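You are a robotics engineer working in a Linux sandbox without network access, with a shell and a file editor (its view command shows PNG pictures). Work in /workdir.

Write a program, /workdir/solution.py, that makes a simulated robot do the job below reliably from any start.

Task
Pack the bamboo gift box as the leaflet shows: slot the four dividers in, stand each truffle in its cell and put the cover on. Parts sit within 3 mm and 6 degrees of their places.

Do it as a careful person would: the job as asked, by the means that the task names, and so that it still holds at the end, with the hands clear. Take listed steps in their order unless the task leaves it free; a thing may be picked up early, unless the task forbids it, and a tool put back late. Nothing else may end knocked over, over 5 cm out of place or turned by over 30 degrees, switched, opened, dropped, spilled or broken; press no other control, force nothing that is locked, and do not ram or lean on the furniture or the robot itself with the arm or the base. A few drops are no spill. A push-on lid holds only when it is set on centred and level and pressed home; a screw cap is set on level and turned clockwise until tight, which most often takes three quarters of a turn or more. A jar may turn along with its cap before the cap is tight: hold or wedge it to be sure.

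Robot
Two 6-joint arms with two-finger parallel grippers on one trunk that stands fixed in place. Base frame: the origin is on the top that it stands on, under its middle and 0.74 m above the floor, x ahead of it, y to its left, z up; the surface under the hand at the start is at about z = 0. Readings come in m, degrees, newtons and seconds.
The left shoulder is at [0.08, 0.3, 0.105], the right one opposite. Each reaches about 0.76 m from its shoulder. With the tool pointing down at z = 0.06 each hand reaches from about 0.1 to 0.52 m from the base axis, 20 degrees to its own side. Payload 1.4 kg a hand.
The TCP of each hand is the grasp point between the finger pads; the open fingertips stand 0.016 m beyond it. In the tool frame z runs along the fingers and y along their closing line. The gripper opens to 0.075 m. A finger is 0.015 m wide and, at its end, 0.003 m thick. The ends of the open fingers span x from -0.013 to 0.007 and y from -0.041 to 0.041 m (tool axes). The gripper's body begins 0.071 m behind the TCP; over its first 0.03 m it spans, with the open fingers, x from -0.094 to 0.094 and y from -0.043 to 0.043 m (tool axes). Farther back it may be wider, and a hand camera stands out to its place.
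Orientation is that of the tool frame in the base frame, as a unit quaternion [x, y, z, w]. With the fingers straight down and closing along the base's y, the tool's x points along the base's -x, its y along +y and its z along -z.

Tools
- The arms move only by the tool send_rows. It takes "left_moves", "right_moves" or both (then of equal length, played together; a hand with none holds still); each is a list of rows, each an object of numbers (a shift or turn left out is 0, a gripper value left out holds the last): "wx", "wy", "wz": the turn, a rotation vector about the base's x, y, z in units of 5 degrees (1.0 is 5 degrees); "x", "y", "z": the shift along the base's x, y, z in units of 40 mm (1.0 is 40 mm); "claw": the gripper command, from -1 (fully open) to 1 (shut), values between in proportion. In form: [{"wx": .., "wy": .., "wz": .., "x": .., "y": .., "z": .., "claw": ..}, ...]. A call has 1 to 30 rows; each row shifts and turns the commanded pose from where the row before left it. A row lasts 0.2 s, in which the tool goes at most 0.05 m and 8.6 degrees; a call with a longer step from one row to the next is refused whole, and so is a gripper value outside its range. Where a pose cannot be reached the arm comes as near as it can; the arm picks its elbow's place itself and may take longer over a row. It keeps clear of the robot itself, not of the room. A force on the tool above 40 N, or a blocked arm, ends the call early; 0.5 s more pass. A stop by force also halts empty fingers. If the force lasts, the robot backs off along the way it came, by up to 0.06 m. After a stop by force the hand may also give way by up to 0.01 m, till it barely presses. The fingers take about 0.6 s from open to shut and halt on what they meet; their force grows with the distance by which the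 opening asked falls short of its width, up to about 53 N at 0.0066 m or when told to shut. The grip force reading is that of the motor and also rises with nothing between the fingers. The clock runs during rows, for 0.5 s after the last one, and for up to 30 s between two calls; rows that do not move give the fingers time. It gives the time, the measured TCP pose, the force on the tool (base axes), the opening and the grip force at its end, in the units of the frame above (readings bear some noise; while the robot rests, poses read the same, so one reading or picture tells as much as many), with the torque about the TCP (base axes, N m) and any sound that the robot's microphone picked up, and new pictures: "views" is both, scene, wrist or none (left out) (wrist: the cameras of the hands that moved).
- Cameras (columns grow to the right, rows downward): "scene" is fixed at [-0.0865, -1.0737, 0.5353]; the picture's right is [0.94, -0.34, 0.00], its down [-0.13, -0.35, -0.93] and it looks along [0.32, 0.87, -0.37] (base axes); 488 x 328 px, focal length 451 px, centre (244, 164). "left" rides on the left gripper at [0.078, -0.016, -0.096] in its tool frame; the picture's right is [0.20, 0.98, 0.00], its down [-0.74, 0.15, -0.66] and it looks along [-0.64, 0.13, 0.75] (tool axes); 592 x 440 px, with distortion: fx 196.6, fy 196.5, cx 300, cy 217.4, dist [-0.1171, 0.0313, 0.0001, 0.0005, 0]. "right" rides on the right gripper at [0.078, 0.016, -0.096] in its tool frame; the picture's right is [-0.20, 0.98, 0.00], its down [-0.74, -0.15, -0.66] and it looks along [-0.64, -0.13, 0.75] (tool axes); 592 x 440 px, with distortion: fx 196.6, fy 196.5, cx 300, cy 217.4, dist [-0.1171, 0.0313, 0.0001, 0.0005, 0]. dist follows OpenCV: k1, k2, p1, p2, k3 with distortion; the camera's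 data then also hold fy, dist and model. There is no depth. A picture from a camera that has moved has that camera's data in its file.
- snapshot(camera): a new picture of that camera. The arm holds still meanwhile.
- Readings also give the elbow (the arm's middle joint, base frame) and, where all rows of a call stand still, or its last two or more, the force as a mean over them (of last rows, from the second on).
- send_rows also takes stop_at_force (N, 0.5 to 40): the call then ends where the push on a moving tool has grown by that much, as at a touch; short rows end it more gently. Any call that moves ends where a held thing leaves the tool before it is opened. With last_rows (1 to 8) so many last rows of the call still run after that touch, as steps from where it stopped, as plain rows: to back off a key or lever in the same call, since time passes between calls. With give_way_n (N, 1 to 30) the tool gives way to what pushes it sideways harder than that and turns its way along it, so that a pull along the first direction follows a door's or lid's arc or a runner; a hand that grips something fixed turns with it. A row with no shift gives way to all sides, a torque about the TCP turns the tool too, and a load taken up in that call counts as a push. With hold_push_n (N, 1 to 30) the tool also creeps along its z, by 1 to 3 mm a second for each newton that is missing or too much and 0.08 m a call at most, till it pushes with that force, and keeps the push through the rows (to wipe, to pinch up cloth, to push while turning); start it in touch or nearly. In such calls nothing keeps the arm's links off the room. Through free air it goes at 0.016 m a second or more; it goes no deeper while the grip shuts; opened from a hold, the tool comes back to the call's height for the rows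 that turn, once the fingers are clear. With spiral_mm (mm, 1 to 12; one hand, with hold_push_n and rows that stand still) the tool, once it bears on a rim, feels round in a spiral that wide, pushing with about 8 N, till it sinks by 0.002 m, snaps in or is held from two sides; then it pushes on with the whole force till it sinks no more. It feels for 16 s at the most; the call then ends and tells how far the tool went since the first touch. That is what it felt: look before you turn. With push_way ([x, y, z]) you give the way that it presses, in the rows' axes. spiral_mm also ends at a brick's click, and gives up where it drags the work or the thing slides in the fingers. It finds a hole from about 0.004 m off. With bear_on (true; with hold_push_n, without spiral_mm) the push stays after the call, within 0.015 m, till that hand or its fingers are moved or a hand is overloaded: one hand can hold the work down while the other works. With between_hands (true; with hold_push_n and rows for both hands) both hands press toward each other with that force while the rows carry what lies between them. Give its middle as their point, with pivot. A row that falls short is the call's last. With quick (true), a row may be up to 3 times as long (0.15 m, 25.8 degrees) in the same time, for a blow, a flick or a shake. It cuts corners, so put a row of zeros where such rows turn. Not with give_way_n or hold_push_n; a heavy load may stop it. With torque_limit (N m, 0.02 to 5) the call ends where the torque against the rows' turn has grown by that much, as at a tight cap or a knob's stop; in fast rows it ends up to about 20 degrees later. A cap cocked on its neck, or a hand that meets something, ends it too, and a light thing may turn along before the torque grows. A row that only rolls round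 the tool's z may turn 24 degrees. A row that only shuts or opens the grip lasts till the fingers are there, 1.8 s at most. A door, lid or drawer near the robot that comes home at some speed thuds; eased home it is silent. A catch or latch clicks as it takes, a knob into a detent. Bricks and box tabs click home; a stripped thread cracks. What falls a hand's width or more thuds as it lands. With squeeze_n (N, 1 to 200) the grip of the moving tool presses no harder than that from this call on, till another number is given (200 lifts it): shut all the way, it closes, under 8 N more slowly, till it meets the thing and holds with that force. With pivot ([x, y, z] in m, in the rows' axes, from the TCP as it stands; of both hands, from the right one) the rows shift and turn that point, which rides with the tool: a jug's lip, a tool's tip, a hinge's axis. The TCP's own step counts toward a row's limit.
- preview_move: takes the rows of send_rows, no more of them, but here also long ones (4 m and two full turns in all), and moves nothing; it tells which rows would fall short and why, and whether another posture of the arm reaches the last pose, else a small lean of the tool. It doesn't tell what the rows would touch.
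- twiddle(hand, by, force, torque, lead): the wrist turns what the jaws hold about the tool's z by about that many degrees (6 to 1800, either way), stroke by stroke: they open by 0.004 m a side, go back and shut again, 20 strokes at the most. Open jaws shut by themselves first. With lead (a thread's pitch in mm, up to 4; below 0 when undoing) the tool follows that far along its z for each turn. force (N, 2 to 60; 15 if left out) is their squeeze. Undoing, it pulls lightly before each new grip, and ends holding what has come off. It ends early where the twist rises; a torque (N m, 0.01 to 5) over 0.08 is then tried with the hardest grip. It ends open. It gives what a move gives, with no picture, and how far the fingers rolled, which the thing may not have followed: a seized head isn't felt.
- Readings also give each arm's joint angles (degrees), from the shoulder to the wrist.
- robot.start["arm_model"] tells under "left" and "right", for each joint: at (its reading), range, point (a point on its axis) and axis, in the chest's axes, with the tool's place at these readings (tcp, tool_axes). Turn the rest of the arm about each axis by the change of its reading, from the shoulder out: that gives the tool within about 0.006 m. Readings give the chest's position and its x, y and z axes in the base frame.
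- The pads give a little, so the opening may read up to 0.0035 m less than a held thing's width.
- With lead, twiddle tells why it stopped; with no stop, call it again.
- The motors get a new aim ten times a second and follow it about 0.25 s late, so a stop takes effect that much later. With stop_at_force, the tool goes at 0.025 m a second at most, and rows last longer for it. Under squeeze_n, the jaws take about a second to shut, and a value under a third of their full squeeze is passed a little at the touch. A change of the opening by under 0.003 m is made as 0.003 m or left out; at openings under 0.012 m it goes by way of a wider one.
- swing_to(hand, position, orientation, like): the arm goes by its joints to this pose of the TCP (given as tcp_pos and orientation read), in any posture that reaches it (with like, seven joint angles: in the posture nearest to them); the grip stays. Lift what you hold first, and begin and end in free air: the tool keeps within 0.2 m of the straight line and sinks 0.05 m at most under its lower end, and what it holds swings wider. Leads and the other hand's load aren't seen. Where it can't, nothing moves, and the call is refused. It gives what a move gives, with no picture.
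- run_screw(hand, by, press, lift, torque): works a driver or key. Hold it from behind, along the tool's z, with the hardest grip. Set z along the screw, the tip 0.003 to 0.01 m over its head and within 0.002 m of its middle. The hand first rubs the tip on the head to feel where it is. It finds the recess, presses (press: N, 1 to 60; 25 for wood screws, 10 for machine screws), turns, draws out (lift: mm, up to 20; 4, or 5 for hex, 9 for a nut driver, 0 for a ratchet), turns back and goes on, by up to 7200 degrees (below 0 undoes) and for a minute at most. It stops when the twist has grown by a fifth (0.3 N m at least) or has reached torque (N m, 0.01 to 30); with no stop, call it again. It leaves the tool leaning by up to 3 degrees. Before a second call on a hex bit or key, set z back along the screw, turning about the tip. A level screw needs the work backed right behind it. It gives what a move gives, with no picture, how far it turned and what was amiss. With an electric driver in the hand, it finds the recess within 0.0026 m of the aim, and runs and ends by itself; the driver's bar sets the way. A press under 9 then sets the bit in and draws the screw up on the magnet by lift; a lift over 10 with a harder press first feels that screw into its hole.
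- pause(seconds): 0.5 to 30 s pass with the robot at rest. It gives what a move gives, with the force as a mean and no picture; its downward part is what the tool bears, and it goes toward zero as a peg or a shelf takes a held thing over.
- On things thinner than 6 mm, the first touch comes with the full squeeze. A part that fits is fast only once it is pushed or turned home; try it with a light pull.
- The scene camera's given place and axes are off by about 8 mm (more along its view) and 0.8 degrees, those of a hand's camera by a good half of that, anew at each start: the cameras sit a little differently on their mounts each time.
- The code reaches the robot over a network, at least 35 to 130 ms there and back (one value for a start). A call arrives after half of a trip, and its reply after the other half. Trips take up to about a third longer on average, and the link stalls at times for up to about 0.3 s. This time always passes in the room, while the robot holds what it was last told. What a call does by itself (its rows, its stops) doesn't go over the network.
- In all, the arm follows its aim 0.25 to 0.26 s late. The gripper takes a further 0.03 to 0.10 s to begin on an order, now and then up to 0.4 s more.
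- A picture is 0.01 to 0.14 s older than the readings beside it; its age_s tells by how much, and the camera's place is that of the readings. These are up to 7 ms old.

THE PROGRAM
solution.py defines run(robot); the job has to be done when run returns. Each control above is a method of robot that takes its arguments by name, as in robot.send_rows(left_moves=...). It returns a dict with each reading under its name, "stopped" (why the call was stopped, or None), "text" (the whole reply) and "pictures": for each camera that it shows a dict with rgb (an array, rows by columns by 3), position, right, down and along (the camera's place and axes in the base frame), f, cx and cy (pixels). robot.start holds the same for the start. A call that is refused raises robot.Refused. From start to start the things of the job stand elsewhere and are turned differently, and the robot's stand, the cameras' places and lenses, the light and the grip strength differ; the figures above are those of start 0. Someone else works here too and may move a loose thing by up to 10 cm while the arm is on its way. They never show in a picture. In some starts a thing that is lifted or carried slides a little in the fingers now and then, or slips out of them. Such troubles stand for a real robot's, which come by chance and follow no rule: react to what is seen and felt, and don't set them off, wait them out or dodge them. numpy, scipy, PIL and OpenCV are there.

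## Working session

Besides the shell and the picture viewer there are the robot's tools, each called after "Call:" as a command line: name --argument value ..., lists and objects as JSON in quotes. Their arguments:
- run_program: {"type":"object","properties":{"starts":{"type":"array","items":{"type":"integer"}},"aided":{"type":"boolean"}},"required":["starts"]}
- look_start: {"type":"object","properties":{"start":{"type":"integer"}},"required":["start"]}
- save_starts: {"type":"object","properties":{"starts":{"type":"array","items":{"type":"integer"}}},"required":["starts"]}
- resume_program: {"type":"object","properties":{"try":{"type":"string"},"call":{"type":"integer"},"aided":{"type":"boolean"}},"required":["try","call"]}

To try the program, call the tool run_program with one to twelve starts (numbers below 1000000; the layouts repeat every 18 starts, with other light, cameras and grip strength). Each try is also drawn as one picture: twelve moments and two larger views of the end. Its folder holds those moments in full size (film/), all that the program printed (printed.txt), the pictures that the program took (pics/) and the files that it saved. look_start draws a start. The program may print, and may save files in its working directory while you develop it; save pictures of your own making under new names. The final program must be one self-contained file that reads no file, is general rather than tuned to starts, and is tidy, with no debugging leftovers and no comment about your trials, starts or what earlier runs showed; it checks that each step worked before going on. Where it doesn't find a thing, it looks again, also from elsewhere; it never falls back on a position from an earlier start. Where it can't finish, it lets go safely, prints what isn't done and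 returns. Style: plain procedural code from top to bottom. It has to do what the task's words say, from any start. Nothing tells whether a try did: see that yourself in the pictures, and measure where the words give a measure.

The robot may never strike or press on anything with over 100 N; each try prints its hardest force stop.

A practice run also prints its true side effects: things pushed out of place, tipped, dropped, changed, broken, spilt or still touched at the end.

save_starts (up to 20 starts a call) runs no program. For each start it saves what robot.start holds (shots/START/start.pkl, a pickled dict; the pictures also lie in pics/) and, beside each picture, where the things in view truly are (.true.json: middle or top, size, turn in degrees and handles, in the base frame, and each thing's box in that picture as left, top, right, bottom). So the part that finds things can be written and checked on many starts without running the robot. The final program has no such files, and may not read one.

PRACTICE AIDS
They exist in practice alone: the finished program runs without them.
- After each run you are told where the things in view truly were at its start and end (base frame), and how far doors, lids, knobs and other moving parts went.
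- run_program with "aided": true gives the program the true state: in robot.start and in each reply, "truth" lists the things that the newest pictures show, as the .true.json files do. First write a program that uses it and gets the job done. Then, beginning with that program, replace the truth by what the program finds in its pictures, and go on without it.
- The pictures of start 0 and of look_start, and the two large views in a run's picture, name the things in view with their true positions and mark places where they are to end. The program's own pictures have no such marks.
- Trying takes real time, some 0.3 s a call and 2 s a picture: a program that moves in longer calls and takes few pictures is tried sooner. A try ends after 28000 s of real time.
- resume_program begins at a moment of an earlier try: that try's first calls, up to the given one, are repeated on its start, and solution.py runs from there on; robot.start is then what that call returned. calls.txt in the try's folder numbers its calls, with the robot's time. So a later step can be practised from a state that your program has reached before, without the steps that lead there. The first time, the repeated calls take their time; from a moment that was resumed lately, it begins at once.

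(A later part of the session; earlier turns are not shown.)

```bash
cd /workdir/dev; cat p/e_find* p/f_truffle*
```

```text
# ---------------------------------------------------------------- finding box, stand, cover and leaflet

CELL = 3 * MM


def solids(name):
    """A thing's blocks, with all that stands in it by now."""
    if name == "cover":
        return COVER
    if name == "stand":
        return STAND + [strip_block(y, STAND_TOP - STRIP_HEIGHT) for y in WORLD["waiting"]]
    strips = [turned([strip_block((k % 2 - 0.5) * PITCH, FLOOR)], [k // 2])[0] for k in range(WORLD["slotted"])]
    places = [np.array(cell)[:, None] * PITCH / MM + (-12, 12) for cell in WORLD["filled"]]
    return BOX + strips + [block(x, y, (8, 34), OTHER) for x, y in places]


def evidence(name, colours):
    """From -1 to 1: how much colours look like that thing's."""
    warm, red = hues(colours)
    bright = colours.mean(-1)
    if name == "cover":
        return 2 * ramp(warm - 1.6 * red, 0.05, 0.3) * ramp(warm, 0.15, 0.4) * (bright > 0.12) - 1
    if name == "leaflet":
        return 2 * ramp(-warm, 0.04, 0.12) * ramp(bright, 0.7, 0.9) - 1
    return 2 * ramp(red, 0.1, 0.2) * ramp(warm, 0.2, 0.4) * (bright > 0.12) - 1


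def template(name, yaw):
    """Weights for the evidence round a thing's middle (the leaflet: the middle of its foot), seen from above."""
    steps = np.arange(-85, 86) * CELL if name == "leaflet" else np.arange(-50, 51) * CELL
    x, y = (apply(shift(yaw=-yaw), np.stack(np.meshgrid(steps, steps, 0), -1))[:, :, 0, :2] / MM).transpose(2, 0, 1)
    side = np.maximum(abs(x), abs(y))
    if name == "box":
        inside, outside = side < 86, (side > 94) & (side < 112)
    elif name == "cover":
        inside, outside = abs(side - 82) < 4, abs(abs(side - 82) - 14) < 4
    elif name == "stand":
        inside = (abs(abs(x) - 50) < 7) & (abs(y) < 68) | (abs(x) < 50) & (abs(y) < 4)
        outside = (abs(abs(abs(x) - 50) - 22) < 9) & (abs(y) < 68) & (abs(y) > 12) | (abs(x) < 60) & (abs(abs(y) - 84) < 8)
    else:
        inside = (x > 0) & (x < 15) & (abs(y) < 210)
        outside = (x < 0) & (x > -20) & (abs(y) < 240) | (x > 0) & (x < 15) & (abs(abs(y) - 228) < 14)
    return (inside / inside.sum() - outside / outside.sum()).astype(np.float32) / 2


def search(name, pictures):
    """The likeliest places (score, x, y, yaw) of a thing in pictures."""
    height = {"box": 17 * MM, "stand": 15 * MM, "cover": COVER_TOP, "leaflet": 0}[name]
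    total = count = 0
    for picture in pictures:
        camera = camera_of(picture)
        colours, good, places = from_above(picture, camera, height, (0.35, 0), 0.66, CELL)
        weight = good / norm(places - camera[:3, 3], axis=-1) ** 4
        total, count = total + weight * evidence(name, colours), count + weight
    seen = (total / (count + 10)).astype(np.float32)
    yaws = {"stand": np.arange(0, 180, 5), "leaflet": np.arange(-45, 46, 2)}.get(name, np.arange(0, 90, 4)) * DEG
    scores = np.array([cv2.filter2D(seen, -1, template(name, yaw), borderType=cv2.BORDER_CONSTANT) for yaw in yaws])
    best, found = scores.max(0), []
    for _ in range(3):
        at = np.unravel_index(best.argmax(), best.shape)
        found.append((best[at], *places[at][:2], yaws[scores[:, at[0], at[1]].argmax()]))
        best[norm(places - places[at], axis=-1) < 0.03] = -1
    return found


def sight(picture, name, spread=None):
    """Fits a thing near where it is expected; if it is there, the filter learns from that."""
    guess, slope = expect(picture, name)
    expected = slope @ WORLD["spread"] @ slope.T
    seen, support, weight = track(picture, guess, solids(name), 2 * expected if spread is None else spread(guess, expected))
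    if support < (0.3 if holding() and WORLD["taken"]["what"] == "cover" else 0.5):
        return False
    surprise = untwist(inv(guess) @ seen)
    if surprise @ inv(expected + inv(weight + np.eye(6))) @ surprise > 25:
        loosen(name, 20 * MM, 10 * DEG)
    learn(picture, name, seen, weight)
    return True


def spread_after_search(guess, expected):
    """A search fixes the thing's turn and the line of sight to it."""
    way = inv(guess)[:3, 3] / norm(guess[:3, 3])
    known = np.diag([0, 0, 0, 0, 0, (4 * DEG) ** -2])
    known[:3, :3] = (np.eye(3) - np.outer(way, way)) / (7 * MM) ** 2
    return inv(inv(2 * expected) + known)


def discover(pictures, name):
    """Looks for a thing anywhere in these pictures."""
    state, spread, where = WORLD["state"], WORLD["spread"], PLACES[name]
    candidates = [(*found, k) for k, one in enumerate(pictures) for found in search(name, [one])]
    for score, x, y, yaw, k in sorted(candidates, reverse=True)[:4]:
        WORLD["state"], WORLD["spread"] = state.copy(), spread.copy()
        WORLD["state"][where] = x, y, state[where][2] + wrap(yaw - state[where][2], np.pi / (1 if name == "stand" else 2))
        WORLD["spread"][where] = WORLD["spread"][:, where] = 0
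        loosen(name, 0.1, 0.5)
        if score > 0.12 and sight(pictures[k], name, spread_after_search):
            WORLD["found"].add(name)
            return True
    WORLD["state"], WORLD["spread"] = state, spread
    return False


def shown(picture, name):
    """The share of a thing that should be in the picture and near enough."""
    points = apply(expect(picture, name)[0], outline(np.array(solids(name)), 20 * MM)[0])
    return np.mean(in_view(picture, points)[1] & (norm(points, axis=1) < 0.42))


def study(pictures, name):
    """Learns a thing's place, and the arm's errors, from all pictures that show it."""
    pictures = sorted(pictures, key=lambda one: -shown(one, name))
    if not (name in WORLD["found"] and sight(pictures[0], name)) and not discover(pictures, name):
        return False
    for picture in sorted(pictures, key=lambda one: -shown(one, name))[1:]:
        if shown(picture, name) > 0.45:
            renew_play(picture["hand"])
            sight(picture, name)
    return True


def find_leaflet(pictures):
    """The leaflet leans back; its z runs up the sheet from the middle of its foot."""
    _, x, y, yaw = search("leaflet", pictures)[0]
    WORLD["leaflet"] = shift(x, y, 0, yaw) @ twist([0, 0, 0, 0, 25 * DEG, 0])


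def behind_leaflet(eye, points):
    eye, points = apply(inv(WORLD["leaflet"]), eye), apply(inv(WORLD["leaflet"]), points)
    crossing = eye + (points - eye) * np.clip(eye[0] / (eye[0] - points[..., :1] + 1e-9), 0, 1)
    return (points[..., 0] > -8 * MM) & (np.abs(crossing[..., 1]) < 0.225)
# ---------------------------------------------------------------- seeing truffles
# A truffle is a dict of its kind, its middle and its axis (from foot to top).

KINDS = ("pink", "white", "dark")
HALF_HEIGHT, DOT, SLATE = 14 * MM, 13.2 * MM, 6 * MM
PROFILE = np.array([(12, -14), (13, -2), (12.3, 5), (11.2, 8.8), (8.6, 11.5), (4.5, 13.1), (2, 13.8)]) * MM
SKIN = np.array([(r * np.cos(a), r * np.sin(a), z) for r, z in PROFILE for a in np.arange(36) * 10 * DEG])
UP = np.array([0, 0, 1.0])
GRAIN, PATCH = 0.5 * MM, 76


def axis_for(tilt, yaw):
    return np.array([np.sin(tilt) * np.cos(yaw), np.sin(tilt) * np.sin(yaw), np.cos(tilt)])


TILTED = [axis_for(20 * DEG, yaw * DEG) for yaw in range(0, 360, 45)]
LYING = [axis_for(86 * DEG, yaw * DEG) for yaw in range(0, 360, 15)]


def tilt_of(axis):
    return np.arccos(np.clip(axis[2], -1, 1))


def is_lying(axis):
    return tilt_of(axis) > 50 * DEG


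def along(axis, position):
    """A pose whose z runs along the axis and whose y is level."""
    return shift(*position, np.arctan2(axis[1], axis[0])) @ twist([0, 0, 0, 0, tilt_of(axis), 0])


def blur(image, mm):
    return cv2.GaussianBlur(image.astype(np.float32), (0, 0), mm)


def ring_mean(image, inner, outer):
    steps = np.arange(-int(outer), int(outer) + 1)
    radius = np.hypot(*np.meshgrid(steps, steps))
    ring = ((radius >= inner) & (radius <= outer)).astype(np.float32)
    return cv2.filter2D(image.astype(np.float32), -1, ring / ring.sum())


def body_evidence(kind, colours):
    """From 0 to 1: how much colours look like that chocolate."""
    (warm, red), bright = hues(colours), colours.mean(-1)
    if kind == "pink":
        return ramp(red, 0.15, 0.3) * ramp(red - warm, -0.05, 0.1)
    if kind == "dark":
        return ramp(bright, 0.55, 0.4) * ramp(warm, -0.15, -0.02) * ramp(warm - red, 0.3, 0.15) * ramp(red, 0.01, 0.06)
    return ramp(bright, 0.22, 0.5) * ramp(warm, -0.03, 0.05) * ramp(red, 0.14, 0.07)


def dot_tone(kind, colours):
    """A tone in which the dot on that chocolate stands out, and how much the hue is like the dot's (0 to 1)."""
    (warm, red), green = hues(colours), np.log(colours[..., 1] + 0.03)
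    if kind == "pink":
        return -2 * red, ramp(red, 0.26, 0.16) * ramp(warm, -0.2, -0.1)
    if kind == "dark":
        return green, ramp(warm - red, 0.1, 0.28)
    return -0.7 * green, ramp(red, 0.06, 0.16)


def dot_evidence(kind, colours, per_mm):
    """From 0 to 1: how much each place looks like the dot, which stands out on nearly all sides."""
    tone, hue = dot_tone(kind, blur(colours, per_mm))
    steps = [(round(5 * per_mm * np.cos(a)), round(5 * per_mm * np.sin(a))) for a in np.arange(8) * 45 * DEG]
    return hue * ramp(tone - np.sort([np.roll(tone, step, (0, 1)) for step in steps], 0)[-3], 0.1, 0.4)


def patch_at(picture, point):
    """The picture as a camera would take it that looks straight at the point."""
    camera = camera_of(picture)
    distance = norm(point - camera[:3, 3])
    view = along((point - camera[:3, 3]) / distance, camera[:3, 3])
    steps = np.arange(-PATCH, PATCH + 1) * GRAIN
    pixels, good = in_view(picture, apply(inv(camera) @ view, np.stack(np.meshgrid(steps, steps, distance), -1)[:, :, 0]))
    colours = np.maximum(cv2.remap(picture["image"], pixels.astype(np.float32), None, cv2.INTER_CUBIC), 0)
    smooth = blur(colours, 0.7)
    mixed = np.dstack([smooth.mean(2), 1.5 * (smooth[..., 0] - smooth[..., 2]), 1.5 * (smooth[..., 0] - smooth[..., 1])])
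    change = np.stack(np.gradient(mixed, axis=(1, 0)), -1) * distance / picture["f"] / GRAIN
    return dict(view=view, distance=distance, colours=colours, good=good, change=change, level=smooth.mean(2) + 0.2)


def in_patch(patch, points):
    points = apply(inv(patch["view"]), points)
    return points[..., :2] / points[..., 2:] * patch["distance"] / GRAIN + PATCH


def contour(patch, middle, axis):
    """Points along a truffle's outline in the patch, and their outward normals."""
    hull = cv2.convexHull(in_patch(patch, apply(along(axis, middle), SKIN)).astype(np.float32))[:, 0]
    hull = np.vstack([hull, hull[:1]])
    length = np.r_[0, np.cumsum(norm(np.diff(hull, axis=0), axis=1))]
    points = np.transpose([np.interp(np.arange(48) / 48 * length[-1], length, column) for column in hull.T])
    normals = (np.roll(points, -1, 0) - np.roll(points, 1, 0))[:, ::-1] * [1, -1]
    return points, normals / norm(normals, axis=1, keepdims=True)


def facing(patch, axis):
    return -axis @ patch["view"][:3, 2]


def match_truffle(patch, kind, middle, axes, reach):
    """The best (score, middle, axis) among these axes and all places across the view within reach of the middle."""
    reach, ways = int(reach / GRAIN), np.array([(np.cos(a), np.sin(a)) for a in np.arange(12) * 15 * DEG])
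    steps = norm(patch["change"] @ ways.T, axis=2) / patch["level"][..., None]
    edges = np.where(patch["good"][..., None], ramp(steps - np.roll(steps, 6, 2), 0.008, 0.06), 0.25)
    edges = [blur(cv2.dilate(edges[..., k], np.ones((2, 2))), 1) for k in range(12)]
    body = blur(np.where(patch["good"], body_evidence(kind, patch["colours"]), 0.3), 1)
    dot = cv2.dilate(dot_evidence(kind, patch["colours"], MM / GRAIN) * patch["good"], np.ones((3, 3)))

    def mean_at(images, points):
        corners = np.clip(np.round(points).astype(int) - reach, 0, 2 * (PATCH - reach))
        return np.mean([image[v:v + 2 * reach + 1, u:u + 2 * reach + 1] for image, (u, v) in zip(images, corners)], 0)

    found = []
    for axis in axes:
        points, normals = contour(patch, middle, axis)
        turns = np.round(np.arctan2(normals[:, 1], normals[:, 0]) / (15 * DEG)).astype(int) % 12
        score = mean_at([edges[turn] for turn in turns], points) + 0.1 * (axis[2] == 1)
        score += 0.5 * (mean_at([body] * 24, (points - 7 * normals)[::2]) - mean_at([body] * 24, (points + 7 * normals)[::2]))
        shows = ramp(facing(patch, axis), -0.1, 0.3)
        score += 0.5 * shows * mean_at([dot], [in_patch(patch, middle + DOT * axis)]) + 0.15 * (1 - shows)
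        v, u = np.unravel_index(score.argmax(), score.shape)
        found.append((score[v, u], middle + patch["view"][:3, :2] @ [u - reach, v - reach] * GRAIN, axis))
    return max(found, key=lambda one: one[0])


def dot_in(patch, kind, guess, reach=4 * MM):
    """The middle of the dot in the patch near a guessed point, or None."""
    places = np.stack(np.meshgrid(*[np.arange(2 * PATCH + 1)] * 2), -1)
    near = patch["good"] & (norm(places - in_patch(patch, guess), axis=2) * GRAIN < reach)
    fits = dot_evidence(kind, patch["colours"], MM / GRAIN) * near
    if fits.max() < 0.4:
        return None
    at, tone = places.reshape(-1, 2)[blur(fits, 2).argmax()], dot_tone(kind, patch["colours"])[0]
    for _ in range(3):
        radius = norm(places - at, axis=2) * GRAIN / MM
        ground, top = np.median(tone[(radius > 4.5) & (radius < 6)]), np.median(tone[radius < 2.5])
        share = ramp((tone - ground) / max(top - ground, 0.01), 0.35, 0.65) * (radius < 4.7)
        at = np.average(places.reshape(-1, 2), 0, share.ravel() + 1e-9)
    return at


def at_height(patch, pixel, height):
    """The point of that height which shows at a pixel of the patch."""
    eye, way = patch["view"][:3, 3], patch["view"][:3, :3] @ np.r_[(pixel - PATCH) * GRAIN, patch["distance"]]
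    return eye + way * (height - eye[2]) / way[2]


def in_box(point):
    return np.abs(apply(inv(place_of("box")), point)[:2]).max() < 78 * MM


def slate_around(patch, middle):
    """How much of the ground round a truffle is the blue slate."""
    ring = [(r * np.cos(a), r * np.sin(a), SLATE / 2) for r in (17 * MM, 22 * MM) for a in np.arange(24) * 15 * DEG]
    pixels = in_patch(patch, ring + middle * [1, 1, 0])
    slate, good = sample(np.dstack([hues(patch["colours"])[0] < -0.17, patch["good"]]).astype(np.float32), pixels).T
    good *= norm(pixels - in_patch(patch, middle), axis=1) * GRAIN > 16 * MM
    return (slate @ good) / (good.sum() + 0.01)


def resting(patch, middle, axis, slate):
    """The point on the line of sight to a truffle's middle where it rests on the box, the table, the slate or its edge."""
    ground = FLOOR if in_box(middle) else SLATE * (0.5 if 0.5 < axis[2] < 1 else slate > 0.5)
    return at_height(patch, in_patch(patch, middle), ground + (13 * MM if is_lying(axis) else HALF_HEIGHT))


def refine_truffle(patch, middle, axis, dot, height_sigma):
    """Fits middle and axis to the outline and the dot."""
    start, x, offsets = along(axis, middle), np.zeros(5), np.arange(-4, 4.1, 0.5)
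    pixel = patch["distance"] / 0.15

    def pose_for(x):
        return start @ twist(np.r_[x, 0])

    for _ in range(3):
        points, normals = contour(patch, pose_for(x)[:3, 3], pose_for(x)[:3, 2])
        across = points[:, None] + normals[:, None] * offsets[:, None]
        change = sample(patch["change"].reshape(*patch["good"].shape, 6), across).reshape(48, -1, 3, 2)
        steps = norm(np.einsum("nkcd,nd->nkc", change, normals), axis=2)
        rows, at = np.arange(48), 1 + (steps * np.exp(-offsets ** 2 / 24))[:, 1:-1].argmax(1)
        low, top, high = (steps[rows, at + k] for k in (-1, 0, 1))
        found = offsets[at] + np.clip(0.25 * (low - high) / np.minimum(low - 2 * top + high, -1e-9), -0.5, 0.5)
        level, good = sample(np.dstack([patch["level"], patch["good"]]), across).transpose(2, 0, 1)
        weights = ramp(top / level[:, 8], 0.01, 0.08) * (good.min(1) > 0.9) / pixel

        def supports(x):
            return (in_patch(patch, apply(pose_for(x), SKIN)) @ normals.T).max(0)

        def misses(x):
            pose = pose_for(x)
            spot = [] if dot is None else (in_patch(patch, pose[:3, 3] + DOT * pose[:3, 2]) - dot) / (0.3 * pixel)
            return np.r_[(supports(x) - wanted) * weights / 1.2, spot, (pose[2, 3] - middle[2]) / height_sigma, x[3:] / 0.4]

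        wanted = supports(x) + found
        x = least_squares(misses, x, loss="soft_l1", f_scale=0.7, x_scale=[MM] * 3 + [0.1] * 2, max_nfev=8).x
    return pose_for(x)[:3, 3], pose_for(x)[:3, 2]


def see_truffle(picture, kind, near, reach=16 * MM):
    """The truffle of that kind near a place, or None. On even ground it stands or lies; the slate's edge may tilt it."""
    patch = patch_at(picture, near)
    score, middle, axis = match_truffle(patch, kind, near, [UP] + TILTED + LYING, reach)
    if score < 0.6:
        return None
    slate = slate_around(patch, at_height(patch, in_patch(patch, middle), HALF_HEIGHT + SLATE / 2))
    even = not 0.1 < slate < 0.8
    middle = resting(patch, middle, axis, slate)
    patch = patch_at(picture, middle)
    _, middle, axis = match_truffle(patch, kind, middle, [UP] + TILTED * (not even) + LYING, 5 * MM)
    middle = resting(patch, middle, axis, slate)
    dot = dot_in(patch, kind, middle + DOT * axis) if facing(patch, axis) > 0.35 else None
    if even and axis[2] == 1 and dot is not None:
        middle = at_height(patch, dot, middle[2] + DOT) - DOT * UP
    else:
        middle, axis = refine_truffle(patch, middle, axis, dot, (0.2 if even else 0.6) * MM)
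    points, normals = contour(patch, middle, axis)
    inner = sample(np.dstack([body_evidence(kind, patch["colours"]) * patch["good"], patch["good"]]), points - 8 * normals)
    score = match_truffle(patch, kind, middle, [axis], 1.5 * MM)[0]
    if score < 0.8 or inner[:, 0].sum() < 0.3 * inner[:, 1].sum() + 1:
        return None
    return dict(kind=kind, middle=middle, axis=axis, score=score)


def truffle_hints(picture):
    """Places in a picture that look somewhat like a truffle: (strength, kind, place)."""
    camera = camera_of(picture)
    colours, good, places = from_above(picture, camera, 20 * MM, camera[:2, 3], 0.3, 1.5 * MM)
    distance = norm(places - camera[:3, 3], axis=-1)
    good &= (distance < 0.38) & ~behind_leaflet(camera[:3, 3], places)
    good &= (norm(places[..., :2], axis=-1) > 0.06) & (places[..., 0] > 0.02)
    good &= np.abs(apply(inv(place_of("cover")), places)[..., :2]).max(-1) > 0.095
    good &= np.abs(apply(inv(place_of("stand")), places)[..., :2]).max(-1) > 0.078
    hints = []
    for kind in KINDS:
        body = body_evidence(kind, colours) * good
        strength = ring_mean(body, 0, 6) - 1.3 * ring_mean(body, 14, 18)
        if kind == "white":
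            strength = np.maximum(strength, 0.9 * dot_evidence(kind, colours, 1 / 1.5) * (ring_mean(colours.mean(2), 4, 6) > 0.5))
        strength = blur(strength * good, 1)
        peaks = (strength == cv2.dilate(strength, np.ones((17, 17)))) & (strength > 0.25)
        hints += [(value - far, kind, place - 3 * MM * UP)
                  for value, far, place in zip(strength[peaks], distance[peaks], places[peaks])]
    return hints


def spot_truffles(pictures):
    """All truffles that the pictures show, the surest first."""
    found = []
    hints = [(*hint, picture) for picture in pictures for hint in truffle_hints(picture)]
    for _, kind, place, picture in sorted(hints, key=lambda hint: -hint[0])[:150]:
        if any(norm(place - one["middle"]) < 22 * MM and one["score"] > 1.3 for one in found):
            continue
        truffle = see_truffle(picture, kind, place)
        if truffle:
            rivals = [one for one in found if norm((truffle["middle"] - one["middle"])[:2]) < 21 * MM]
            if all(one["score"] < truffle["score"] for one in rivals):
                found = [one for one in found if not any(one is rival for rival in rivals)] + [truffle]
    return sorted(found, key=lambda one: -one["score"])
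```

```bash
cd /workdir/dev; cat p/g_go* p/h_plan*
```

```text
# ---------------------------------------------------------------- getting about

HIGH = 0.09
LOOKOUTS = {"left": [(0.4, 15), (0.4, -20), (0.4, -58), (0.2, -85), (0.2, -42), (0.2, 5)],
            "right": [(0.4, -25), (0.4, 5), (0.4, 35), (0.4, 65), (0.19, 75), (0.19, 35), (0.19, -5), (0.19, -50)]}


def around(hand, radius, bearing, height):
    """The tool pointing down at that distance and bearing from the arm's base."""
    x, y = ARMS[hand]["base"][:2] + radius * np.array([np.cos(bearing), np.sin(bearing)])
    return pointing((x, y, height), bearing)


def radius_of(hand, point):
    return norm(point[..., :2] - ARMS[hand]["base"][:2], axis=-1)


def raised(pose, height):
    return shift(z=max(0, height - pose[2, 3])) @ pose


def rise(hand, height=HIGH):
    tool = tool_pose(hand)
    if tool[2, 3] < height - 0.01:
        move(hand, eased(hand, raised(tool, height)), stride=20 * MM)


def park(hand):
    if not ARMS[hand].get("parked"):
        rise(hand)
        move(hand, eased(hand, around(hand, 0.25, np.sign(ARMS[hand]["base"][1]) * 50 * DEG, 0.12)))
        ARMS[hand]["parked"] = True


def travel(hand, goal, height=HIGH):
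    """Goes over everything to a place above the goal, with the other arm out of the way."""
    park(HANDS[hand == "left"])
    ARMS[hand]["parked"] = False
    rise(hand, height)
    if move(hand, eased(hand, raised(goal, height)))["stopped"]:
        raise Trouble("the %s arm was stopped on its way" % hand)


def survey(hand):
    """Pictures of all the table within the arm's reach."""
    pictures = []
    for radius, bearing in LOOKOUTS[hand]:
        travel(hand, around(hand, radius, bearing * DEG, 0.13))
        pictures.append(look(hand))
    return pictures


def locate(hand, name):
    """Takes a picture and brings the thing's place up to date."""
    loosen(name, 0.7 * MM, 0.3 * DEG)
    picture = look(hand)
    if not (sight(picture, name) or discover([picture], name)):
        raise Trouble("the %s is not to be seen" % name)
    return picture


def visit(hand, name):
    """Looks at a thing from above; if it isn't there, looks for it all over the table."""
    for _ in range(3):
        place = place_of(name)[:3, 3]
        travel(hand, around(hand, np.clip(radius_of(hand, place), 0.2, 0.42), bearing_of(hand, place), 0.125))
        try:
            picture = locate(hand, name)
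        except Trouble:
            discover(survey(hand), name)
            continue
        if norm(place_of(name)[:3, 3] - place) < 0.03:
            return picture
    raise Trouble("the %s is not to be found" % name)


def close_in(hand, name, relative, within, stride=15 * MM):
    """Moves to a pose given in a thing's frame, looking and correcting till the tool is there."""
    for _ in range(5):
        before = place_of(name)
        if move(hand, before @ relative, within, stride)["stopped"]:
            raise Trouble("the %s hand met something" % hand)
        picture = locate(hand, name)
        if norm((place_of(name) - before)[:3, 3]) > 15 * MM or abs(yaw_of(inv(before) @ place_of(name))) > 12 * DEG:
            raise Trouble("the %s has moved" % name)
        if off_by(hand, place_of(name) @ relative) < within:
            break
    if off_by(hand, place_of(name) @ relative) > within + 3 * MM:
        raise Trouble("the %s hand doesn't get to its place at the %s" % (hand, name))
    return picture


def take(hand, what, least, most, squeeze, widths=(0,)):
    """Shuts the fingers on a thing of about that width; for a soft one, only to the first of the widths that holds it."""
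    WORLD["taken"] = dict(hand=hand, what=what, pose=tool_pose(hand), least=least, opening=ARMS[hand]["width"])
    for width in widths:
        grip(hand, width, squeeze_n=squeeze)
        if ARMS[hand]["force"] > 0.9:
            break
    if not holding() or ARMS[hand]["width"] > most:
        raise Trouble("the %s hand has no proper hold of the %s" % (hand, what))


def holding():
    taken = WORLD["taken"]
    return taken and ARMS[taken["hand"]]["width"] > taken["least"] and ARMS[taken["hand"]]["force"] > 0.4


def check_hold():
    if not holding():
        raise Trouble("the %s has slipped out of the fingers" % WORLD["taken"]["what"])


def let_go(hand, width):
    grip(hand, width)
    WORLD["taken"] = None


def insist(step, hand, height=HIGH):
    """Tries a step at the box up to four times, as long as the hand holds its thing."""
    for tries_left in (3, 2, 1, 0):
        try:
            return step()
        except Trouble as trouble:
            if not (tries_left and holding()):
                raise
            print("Trying again, as", trouble)
            rise(hand, height)
            visit(hand, "box")


def give_back():
    """Sets a thing that is still in the fingers down where it was taken, and lifts the hands clear."""
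    taken = WORLD["taken"]
    if holding():
        if off_by(taken["hand"], taken["pose"]) > 10 * MM:
            travel(taken["hand"], taken["pose"], max(HIGH, taken["pose"][2, 3] + 0.06))
            move(taken["hand"], eased(taken["hand"], shift(z=15 * MM) @ taken["pose"]), MM)
        move(taken["hand"], shift(z=MM) @ taken["pose"], stride=4 * MM)
    if taken:
        let_go(taken["hand"], taken["opening"])
    for hand in HANDS:
        rise(hand)
# ---------------------------------------------------------------- choosing how to take a thing and set it down

def hand_points(width):
    """Points on the outside of the fingers, the gripper's body and the wrist."""
    points = [(x, y, z) for x in (-94, -47, 0, 47, 94) for y in (-65, 0, 65) for z in (-65, -100, -180)]
    for z in (16, 13, 10, 7, 4, 0, -5, -12, -20, -32, -48):
        back, thick = (np.interp(-z, (-16, 4, 24, 48), sizes) for sizes in ((-7, -27, -47, -94), (3, 10, 17, 29)))
        points += [(x, side * (width / MM / 2 + y), z) for x in np.linspace(back, 6, 4) for y in (0, thick) for side in (-1, 1)]
    return np.array(points) * MM


def gap_to(blocks, place, points):
    points, blocks = apply(inv(place), points)[..., None, :], np.array(blocks)
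    return np.maximum(blocks[:, :3] - points, points - blocks[:, 3:6]).max(-1).min(-1)


def room_at(points, but=None):
    """How far points are from all that stands on the table, but for one thing."""
    gaps = [norm(points[..., :2], axis=-1) - np.where(points[..., 2] < 0.06, 0.062, 0.045),
            gap_to([block((-12, 200), (-225, 225), (-100, 320), OTHER)], WORLD["leaflet"], points),
            gap_to(solids("box"), place_of("box"), points)]
    if but != "stand":
        gaps.append(gap_to([block((-78, 78), (-72, 72), (0, 32 if WORLD["waiting"] else 22), OTHER)], place_of("stand"), points))
    if but != "cover":
        gaps.append(gap_to([block((-88, 88), (-88, 88), (0, 44), OTHER), block((-14, 14), (-14, 14), (0, 64), OTHER)],
                           place_of("cover"), points))
    gaps += [norm(points - one["middle"], axis=-1) - 18 * MM for one in WORLD["loose"] if one is not but]
    return np.min(gaps, 0)


def awkwardness(hand, poses, way, width, but=None, floor=0.0):
    """A cost for each tool pose, which is come at from the pose that way(poses) gives; infinite where it can't be done."""
    poses = np.array(poses)
    angles, margin = solve(hand, poses)
    margin = np.minimum(margin, solve(hand, way(poses))[1])
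    cost, fit = np.full(len(poses), np.inf), margin > 2 * DEG
    if fit.any():
        points = np.einsum("knij,pj->knpi", np.array([poses[fit], way(poses[fit])])[..., :3, :], np.c_[hand_points(width), np.ones(221)])
        room = np.minimum(room_at(points, but), points[..., 2] - floor).min((0, 2))
        cost[fit] = (np.arccos(np.clip(-poses[fit, 2, 2], -1, 1)) / (20 * DEG) + np.abs(angles[fit, 5]) / (180 * DEG)
                     + 2 * ramp(margin[fit], 12 * DEG, 0) + 2 * ramp(room, 8 * MM, 0) + 10 * ramp(room, 0, -2 * MM))
        cost[fit] = np.where(room > -2 * MM, cost[fit], np.inf)
    return cost


def from_over(poses):
    return shift(z=28 * MM) @ poses


def from_behind(poses):
    return poses @ shift(z=-35 * MM)


def can_get_to(hand, goal):
    """Asks the robot whether the arm gets there without meeting the robot itself."""
    park(HANDS[hand == "left"])
    arm = ARMS[hand]
    poses = way_to(hand, arm["angles"], solve(hand, goal)[0][0], 35 * MM)[::-4][::-1]
    rows = rows_along(np.concatenate([[links(hand, arm["aim"], true=False)[-1]], poses]))
    return "last pose" not in WORLD["robot"].preview_move(**{hand + "_moves": rows})["text"]


def easiest(costs, what):
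    """Where in an array of costs the least one lies."""
    costs = np.array(costs)
    if not np.isfinite(costs.min()):
        raise Trouble("there is no way to " + what)
    return np.unravel_index(costs.argmin(), costs.shape)
```

```bash
cd /workdir/dev; cat p/i_strip* p/j_pack*
```

```text
# ---------------------------------------------------------------- the dividers
# A divider's frame lies in the middle of its top edge, with x along it.

STRIP_LEANS = np.array([0, 10, 20, 30]) * DEG


def strip_hold(lean):
    return pointing((-3 * MM, 0, -12 * MM), 0, lean) @ shift(z=-16 * MM)


def either_end(seat):
    return np.array([seat, seat @ shift(yaw=np.pi)])


def strip_costs(hand, name, seat, hold):
    return awkwardness(hand, place_of(name) @ either_end(seat) @ hold, from_over, 12 * MM, name)


def notch_evidence(picture, y):
    """How much the top edge of a divider in the stand differs from itself where its notches would be."""
    points = [[(side * (PITCH / 2 + step) + x, y, STAND_TOP) for x in (-MM, 0, MM)] for step in (-9 * MM, 0, 9 * MM) for side in (-1, 1)]
    pixels, good = in_view(picture, apply(expect(picture, "stand")[0], points))
    inner, notch, outer = np.log(sample(picture["image"], pixels).mean(1) + 0.03).reshape(3, 2, 3)
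    good = good.reshape(3, 2, 3).all((0, 2))
    return np.minimum(norm(notch - inner, axis=1), norm(notch - outer, axis=1)) @ good / max(good.sum(), 1)


def held_strip(picture, hold):
    """The tool's pose in the frame of the divider that it holds over the box, where its near end shows against the wood."""
    camera, cell = hold @ ARMS[picture["hand"]]["eye"], 0.25 * MM
    colours, _, places = from_above(picture, camera, 0, (-STRIP_HALF, 0), 30 * MM, cell)
    corners = np.array([(x, y, z) for x in (-STRIP_HALF, 0) for y in (-1.5 * MM, 1.5 * MM) for z in (0, -STRIP_HEIGHT)])
    corners += (camera[:3, 3] - corners) * corners[:, 2:] / (corners[:, 2:] - camera[2, 3])
    hull = cv2.convexHull(((corners - places[0, 0])[:, :2] / cell).round().astype(np.int32))
    shape = blur(cv2.fillConvexPoly(np.zeros(colours.shape[:2], np.uint8), hull, 1), 2)
    warm, red = hues(colours[84:157])
    fits = cv2.matchTemplate(ramp(red, 0.2, 0.07) * ramp(warm, 0.03, 0.12), shape[96:145, 96:168], cv2.TM_CCOEFF_NORMED)
    if fits.max() < 0.55:
        raise Trouble("the divider isn't to be seen in the hand")
    return shift(x=(96 - fits.max(0).argmax()) * cell) @ hold


def slot_in(hand, seat, hold):
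    """Lowers the divider that the hand holds into its slots in the box."""
    seat = either_end(seat)[easiest(strip_costs(hand, "box", seat, hold), "reach the divider's slots")]
    travel(hand, place_of("box") @ seat @ hold)
    locate(hand, "box")
    for height, within in ((42, 2), (28, 1), (20.5, 0.7), (16, 1), (10, 1.5)):
        picture = close_in(hand, "box", shift(z=height * MM) @ seat @ hold, within * MM, (15 if height > 25 else 4) * MM)
        check_hold()
        if height > 25:
            hold = held_strip(picture, hold)
    for height in (4, -0.5):
        move(hand, place_of("box") @ shift(z=height * MM) @ seat @ hold, stride=4 * MM)
    look(hand)
    if (tool_pose(hand) - seat @ hold)[2, 3] > 3.5 * MM:
        raise Trouble("the divider doesn't go down into its slots")
    let_go(hand, 15 * MM)


def put_divider():
    """The first two dividers go in with their notches up, the other two across them."""
    k = WORLD["slotted"]
    hand = min(HANDS, key=lambda one: radius_of(one, place_of("stand")[:3, 3]))
    picture = visit(hand, "stand")
    if not WORLD["waiting"]:
        raise Trouble("a divider is lost")
    y = max(WORLD["waiting"], key=lambda y: notch_evidence(picture, y))
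    rest, seat = shift(0, y, STAND_TOP), shift(yaw=k // 2 * np.pi / 2) @ shift(0, (k % 2 - 0.5) * PITCH, RIM)
    lean, end = easiest([strip_costs(hand, "stand", rest, hold) + strip_costs(hand, "box", seat, hold).min()
                         for hold in map(strip_hold, STRIP_LEANS)], "carry a divider to the box")
    hold = strip_hold(STRIP_LEANS[lean])
    grasp = either_end(rest)[end] @ hold
    travel(hand, place_of("stand") @ grasp)
    grip(hand, 19 * MM)
    close_in(hand, "stand", shift(z=22 * MM) @ grasp, 1.5 * MM)
    close_in(hand, "stand", grasp, MM, 6 * MM)
    take(hand, "divider", 1.2 * MM, 4.5 * MM, 200)
    look(hand)
    move(hand, shift(z=15 * MM) @ tool_pose(hand), stride=6 * MM)
    loosen("stand", 2 * MM, DEG)
    rise(hand)
    look(hand)
    check_hold()
    WORLD["waiting"].remove(y)
    try:
        insist(lambda: slot_in(hand, seat, hold), hand)
    except Trouble:
        WORLD["waiting"] += [y] * bool(holding())
        raise
    WORLD["slotted"] += 1
    move(hand, shift(z=20 * MM) @ tool_pose(hand), stride=6 * MM)
    loosen("box", 2 * MM, DEG)
    locate(hand, "box")
# ---------------------------------------------------------------- the truffles

CELLS = {(i, j): KINDS[abs(i) + abs(j)] for i in (-1, 0, 1) for j in (-1, 0, 1)}
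WIDE, NARROW, GENTLE_WIDTHS = 41 * MM, 31 * MM, np.array([23.3, 21, 18.5]) * MM
CELL_YAWS = np.array([quarter * 90 + extra for quarter in range(4) for extra in (-15, 0, 15)]) * DEG
YAWS = np.arange(0, 360, 15) * DEG
IN_HAND = np.array([-1.5, 0, 12.5]) * MM


def cell_middle(cell):
    return np.array([cell[0] * PITCH, cell[1] * PITCH, FLOOR + HALF_HEIGHT])


def cell_of(truffle):
    return tuple(int(k) for k in np.round(apply(inv(place_of("box")), truffle["middle"])[:2] / PITCH))


def forget(truffle):
    WORLD["loose"] = [one for one in WORLD["loose"] if one is not truffle]


def failures_at(truffle):
    return sum(norm(truffle["middle"] - place) < 20 * MM for place in WORLD["failed"])


def list_truffles(pictures):
    """Notes the truffles that are still to be packed, and the places where the table is bare."""
    found = [one for one in spot_truffles(pictures) if cell_of(one) not in WORLD["filled"]]
    found.sort(key=lambda one: 0.25 * failures_at(one) - one["score"])
    wanted = [kind for cell, kind in CELLS.items() if cell not in WORLD["filled"]]
    WORLD["loose"] = [one for kind in KINDS for one in [one for one in found if one["kind"] == kind][:wanted.count(kind)]]
    total = count = 0
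    for picture in pictures:
        camera = camera_of(picture)
        colours, good, places = from_above(picture, camera, 0, (0.3, 0), 0.3, 10 * MM)
        weight = good / norm(places - camera[:3, 3], axis=-1) ** 4
        total, count = total + weight * (colours.mean(-1) > 0.65) * (np.abs(hues(colours)[0]) < 0.15), count + weight
    WORLD["bare"] = places[cv2.erode(total / (count + 1), np.ones((7, 7)), borderValue=0) > 0.5]


def holds(leans, yaws, middle=IN_HAND):
    """Tool poses in a truffle's frame, for each lean and yaw."""
    return np.array([[pointing((0, 0, 0), yaw, lean) @ shift(*-middle) for yaw in yaws] for lean in leans])


def cell_costs(hand, cell, options):
    poses = place_of("box") @ shift(*cell_middle(cell)) @ options.reshape(-1, 4, 4)
    return awkwardness(hand, poses, from_over, NARROW).reshape(options.shape[:2])


def plan_pick(truffle, cell):
    """The hand and its pose in the truffle's frame: if it can be done, such that the truffle can go straight to its cell."""
    leans = np.array([50, 58, 66, -50] if is_lying(truffle["axis"]) else [-32, -24, -12, 0, 8, 16, 24, 30, 36]) * DEG
    options, pose = holds(leans, YAWS), along(truffle["axis"], truffle["middle"])
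    way, width = (from_over, NARROW) if in_box(truffle["middle"]) else (from_behind, WIDE)
    poses, costs = pose @ options.reshape(-1, 4, 4), []
    for hand in HANDS:
        cost = awkwardness(hand, poses, way, width, truffle, truffle["middle"][2] - 12 * MM)
        cost += 0.4 * (norm(way(poses) - tool_pose(hand), axis=(1, 2)) > 0.15)
        onward = np.minimum(cell_costs(hand, cell, holds(leans, CELL_YAWS)).min(1), 8)
        costs.append(cost.reshape(options.shape[:2]) + onward[:, None])
    costs = np.array(costs)
    for _ in range(120):
        at = easiest(costs, "take the %s truffle" % truffle["kind"])
        hand, hold = HANDS[at[0]], options[at[1:]]
        if can_get_to(hand, pose @ hold) and can_get_to(hand, way(pose @ hold)):
            return hand, pose @ hold, way, width
        costs[at] = np.inf
    raise Trouble("the robot is in its own way at the %s truffle" % truffle["kind"])


def see_again(hand, truffle, reach):
    """Brings a truffle's place up to date by a new picture; tells how far it lies from where it was thought to be."""
    picture = look(hand)
    seen = see_truffle(picture, truffle["kind"], truffle["middle"], reach)
    if not seen or seen["score"] < 1.1:
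        others = [one["middle"] for one in WORLD["loose"] if one is not truffle]
        near = [one for one in spot_truffles([picture]) if one["kind"] == truffle["kind"] and cell_of(one) not in WORLD["filled"]
                and all(norm(one["middle"] - other) > 25 * MM for other in others)]
        if not near:
            raise Trouble("a %s truffle isn't where it was" % truffle["kind"])
        seen = near[0]
    moved = seen["middle"] - truffle["middle"]
    truffle.update(seen)
    return moved


def pick_truffle(truffle, cell):
    """Takes the truffle; gives the hand, and the truffle's middle and axis in the tool's frame."""
    seen_by = None
    for _ in range(5):
        hand, grasp, way, width = plan_pick(truffle, cell)
        if seen_by == hand and off_by(hand, way(grasp)) < 30 * MM:
            break
        travel(hand, way(way(grasp)))
        grip(hand, width)
        move(hand, eased(hand, shift(z=12 * MM) @ way(grasp)), 3 * MM, 20 * MM)
        see_again(hand, truffle, 20 * MM)
        seen_by = hand
    for step in (way, np.copy):
        for _ in range(3):
            move(hand, step(grasp), MM, 8 * MM)
            moved = see_again(hand, truffle, 10 * MM)
            grasp = shift(*moved) @ grasp
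            if norm(moved) > 15 * MM:
                raise Trouble("a %s truffle has moved" % truffle["kind"])
            if off_by(hand, step(grasp)) < 2.2 * MM:
                break
    if off_by(hand, grasp) > 5 * MM:
        raise Trouble("the %s hand doesn't get to a truffle" % hand)
    to_tool = inv(tool_pose(hand))
    held = dict(kind=truffle["kind"], middle=apply(to_tool, truffle["middle"]) * [1, 0, 1], axis=to_tool[:3, :3] @ truffle["axis"])
    take(hand, "truffle", 17 * MM, 30 * MM, 2, GENTLE_WIDTHS)
    look(hand)
    move(hand, way(tool_pose(hand)), stride=10 * MM)
    forget(truffle)
    return hand, held


def lean_of(held):
    return np.arctan2(held["axis"][0], -held["axis"][2])


def dot_off(picture, cell):
    """How far the dot of the truffle that stands in a cell is from the cell's middle; nil if it doesn't show."""
    top = apply(place_of("box"), cell_middle(cell) + DOT * UP)
    patch = patch_at(picture, top)
    dot = dot_in(patch, CELLS[cell], top, 7 * MM)
    return np.zeros(2) if dot is None else (apply(inv(place_of("box")), at_height(patch, dot, top[2])) - cell_middle(cell))[:2]


def see_in_cell(picture, cell):
    """The truffle in a cell, or None, and how far it is from standing in the cell's middle."""
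    middle = apply(place_of("box"), cell_middle(cell))
    seen = see_truffle(picture, CELLS[cell], middle, 12 * MM)
    return seen, norm((seen["middle"] - middle)[:2]) if seen and tilt_of(seen["axis"]) < 10 * DEG else np.inf


def set_in_cell(hand, held, cell):
    """Stands the truffle in its cell, and shifts it till it is in the middle."""
    options = holds([lean_of(held)], CELL_YAWS, held["middle"])
    goal = shift(*cell_middle(cell)) @ options[easiest(cell_costs(hand, cell, options), "reach the cell")]
    travel(hand, place_of("box") @ goal)
    locate(hand, "box")
    close_in(hand, "box", shift(z=30 * MM) @ goal, 1.5 * MM)
    for _ in range(4):
        check_hold()
        close_in(hand, "box", shift(z=4 * MM) @ goal, 0.7 * MM, 6 * MM)
        move(hand, place_of("box") @ shift(z=-1.5 * MM) @ goal, stride=2 * MM)
        off = dot_off(locate(hand, "box"), cell)
        if norm(off) < 1.2 * MM:
            break
        goal[:2, 3] = (inv(place_of("box")) @ tool_pose(hand))[:2, 3] - off
    let_go(hand, NARROW)
    see_in_cell(locate(hand, "box"), cell)
    move(hand, from_over(tool_pose(hand)), stride=8 * MM)
    seen, off = see_in_cell(locate(hand, "box"), cell)
    if not seen:
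        raise Trouble("a %s truffle isn't to be seen in its cell" % held["kind"])
    if off < min(1.7 + 0.3 * failures_at(seen), 2.6) * MM:
        WORLD["filled"].add(cell)
    else:
        WORLD["failed"].append(seen["middle"])
        WORLD["loose"].insert(0, seen)


def set_aside(hand, held):
    """Stands the truffle on the bare table, where both hands can get at it."""
    spots = WORLD["bare"] + HALF_HEIGHT * UP
    far = np.maximum(*[radius_of(one, spots) for one in HANDS])
    spots = spots[np.argsort(10 * ramp(far, 0.4, 0.6) + 5 * ramp(room_at(spots), 80 * MM, 25 * MM) + 3 * ramp(spots[:, 0], 0.2, 0.1))]
    options = holds([np.clip(lean_of(held), -33 * DEG, 38 * DEG)], YAWS, held["middle"])[0]
    for spot in spots[:200:10]:
        poses = shift(*spot + 5 * MM * UP) @ options
        costs = awkwardness(hand, poses, from_over, WIDE)
        if np.isfinite(costs.min()) and can_get_to(hand, poses[costs.argmin()]):
            travel(hand, poses[costs.argmin()])
            look(hand)
            check_hold()
            move(hand, from_over(poses[costs.argmin()]), 2 * MM, 20 * MM)
            move(hand, poses[costs.argmin()], stride=5 * MM)
            look(hand)
            let_go(hand, WIDE)
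            look(hand)
            move(hand, eased(hand, from_behind(tool_pose(hand))), stride=10 * MM)
            WORLD["loose"].insert(0, dict(kind=held["kind"], middle=spot, axis=UP))
            return
    raise Trouble("there is no room to set a truffle down")


def check_cells():
    """Looks at all the cells with each hand; where neither shows a truffle in place, the cell counts as open again."""
    offs = []
    for hand in HANDS:
        picture = visit(hand, "box")
        offs.append([see_in_cell(picture, cell)[1] for cell in CELLS])
    WORLD["filled"] = {cell for cell, off in zip(CELLS, np.min(offs, 0)) if off < 2.8 * MM}


def put_truffle():
    """Brings one truffle to its cell, or to a place from which it can get there."""
    if not WORLD["loose"]:
        list_truffles(survey("left") + survey("right") + [visit("right", "box")])
    if not WORLD["loose"]:
        raise Trouble("no more truffles are to be found")
    truffle = min(WORLD["loose"], key=lambda one: (not in_box(one["middle"]), failures_at(one), "score" in one, one["middle"][1]))
    cells = [cell for cell, kind in CELLS.items() if kind == truffle["kind"] and cell not in WORLD["filled"]]
    cell = min(cells, key=lambda cell: (cell != cell_of(truffle), radius_of("right", apply(place_of("box"), cell_middle(cell)))))
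    try:
        hand, held = pick_truffle(truffle, cell)
        if cell_costs(hand, cell, holds([lean_of(held)], CELL_YAWS, held["middle"])).min() < 9:
            set_in_cell(hand, held, cell)
        else:
            set_aside(hand, held)
    except Trouble:
        WORLD["failed"].append(truffle["middle"])
        WORLD["loose"] = []
        raise
    if len(WORLD["filled"]) == len(CELLS):
        check_cells()
```

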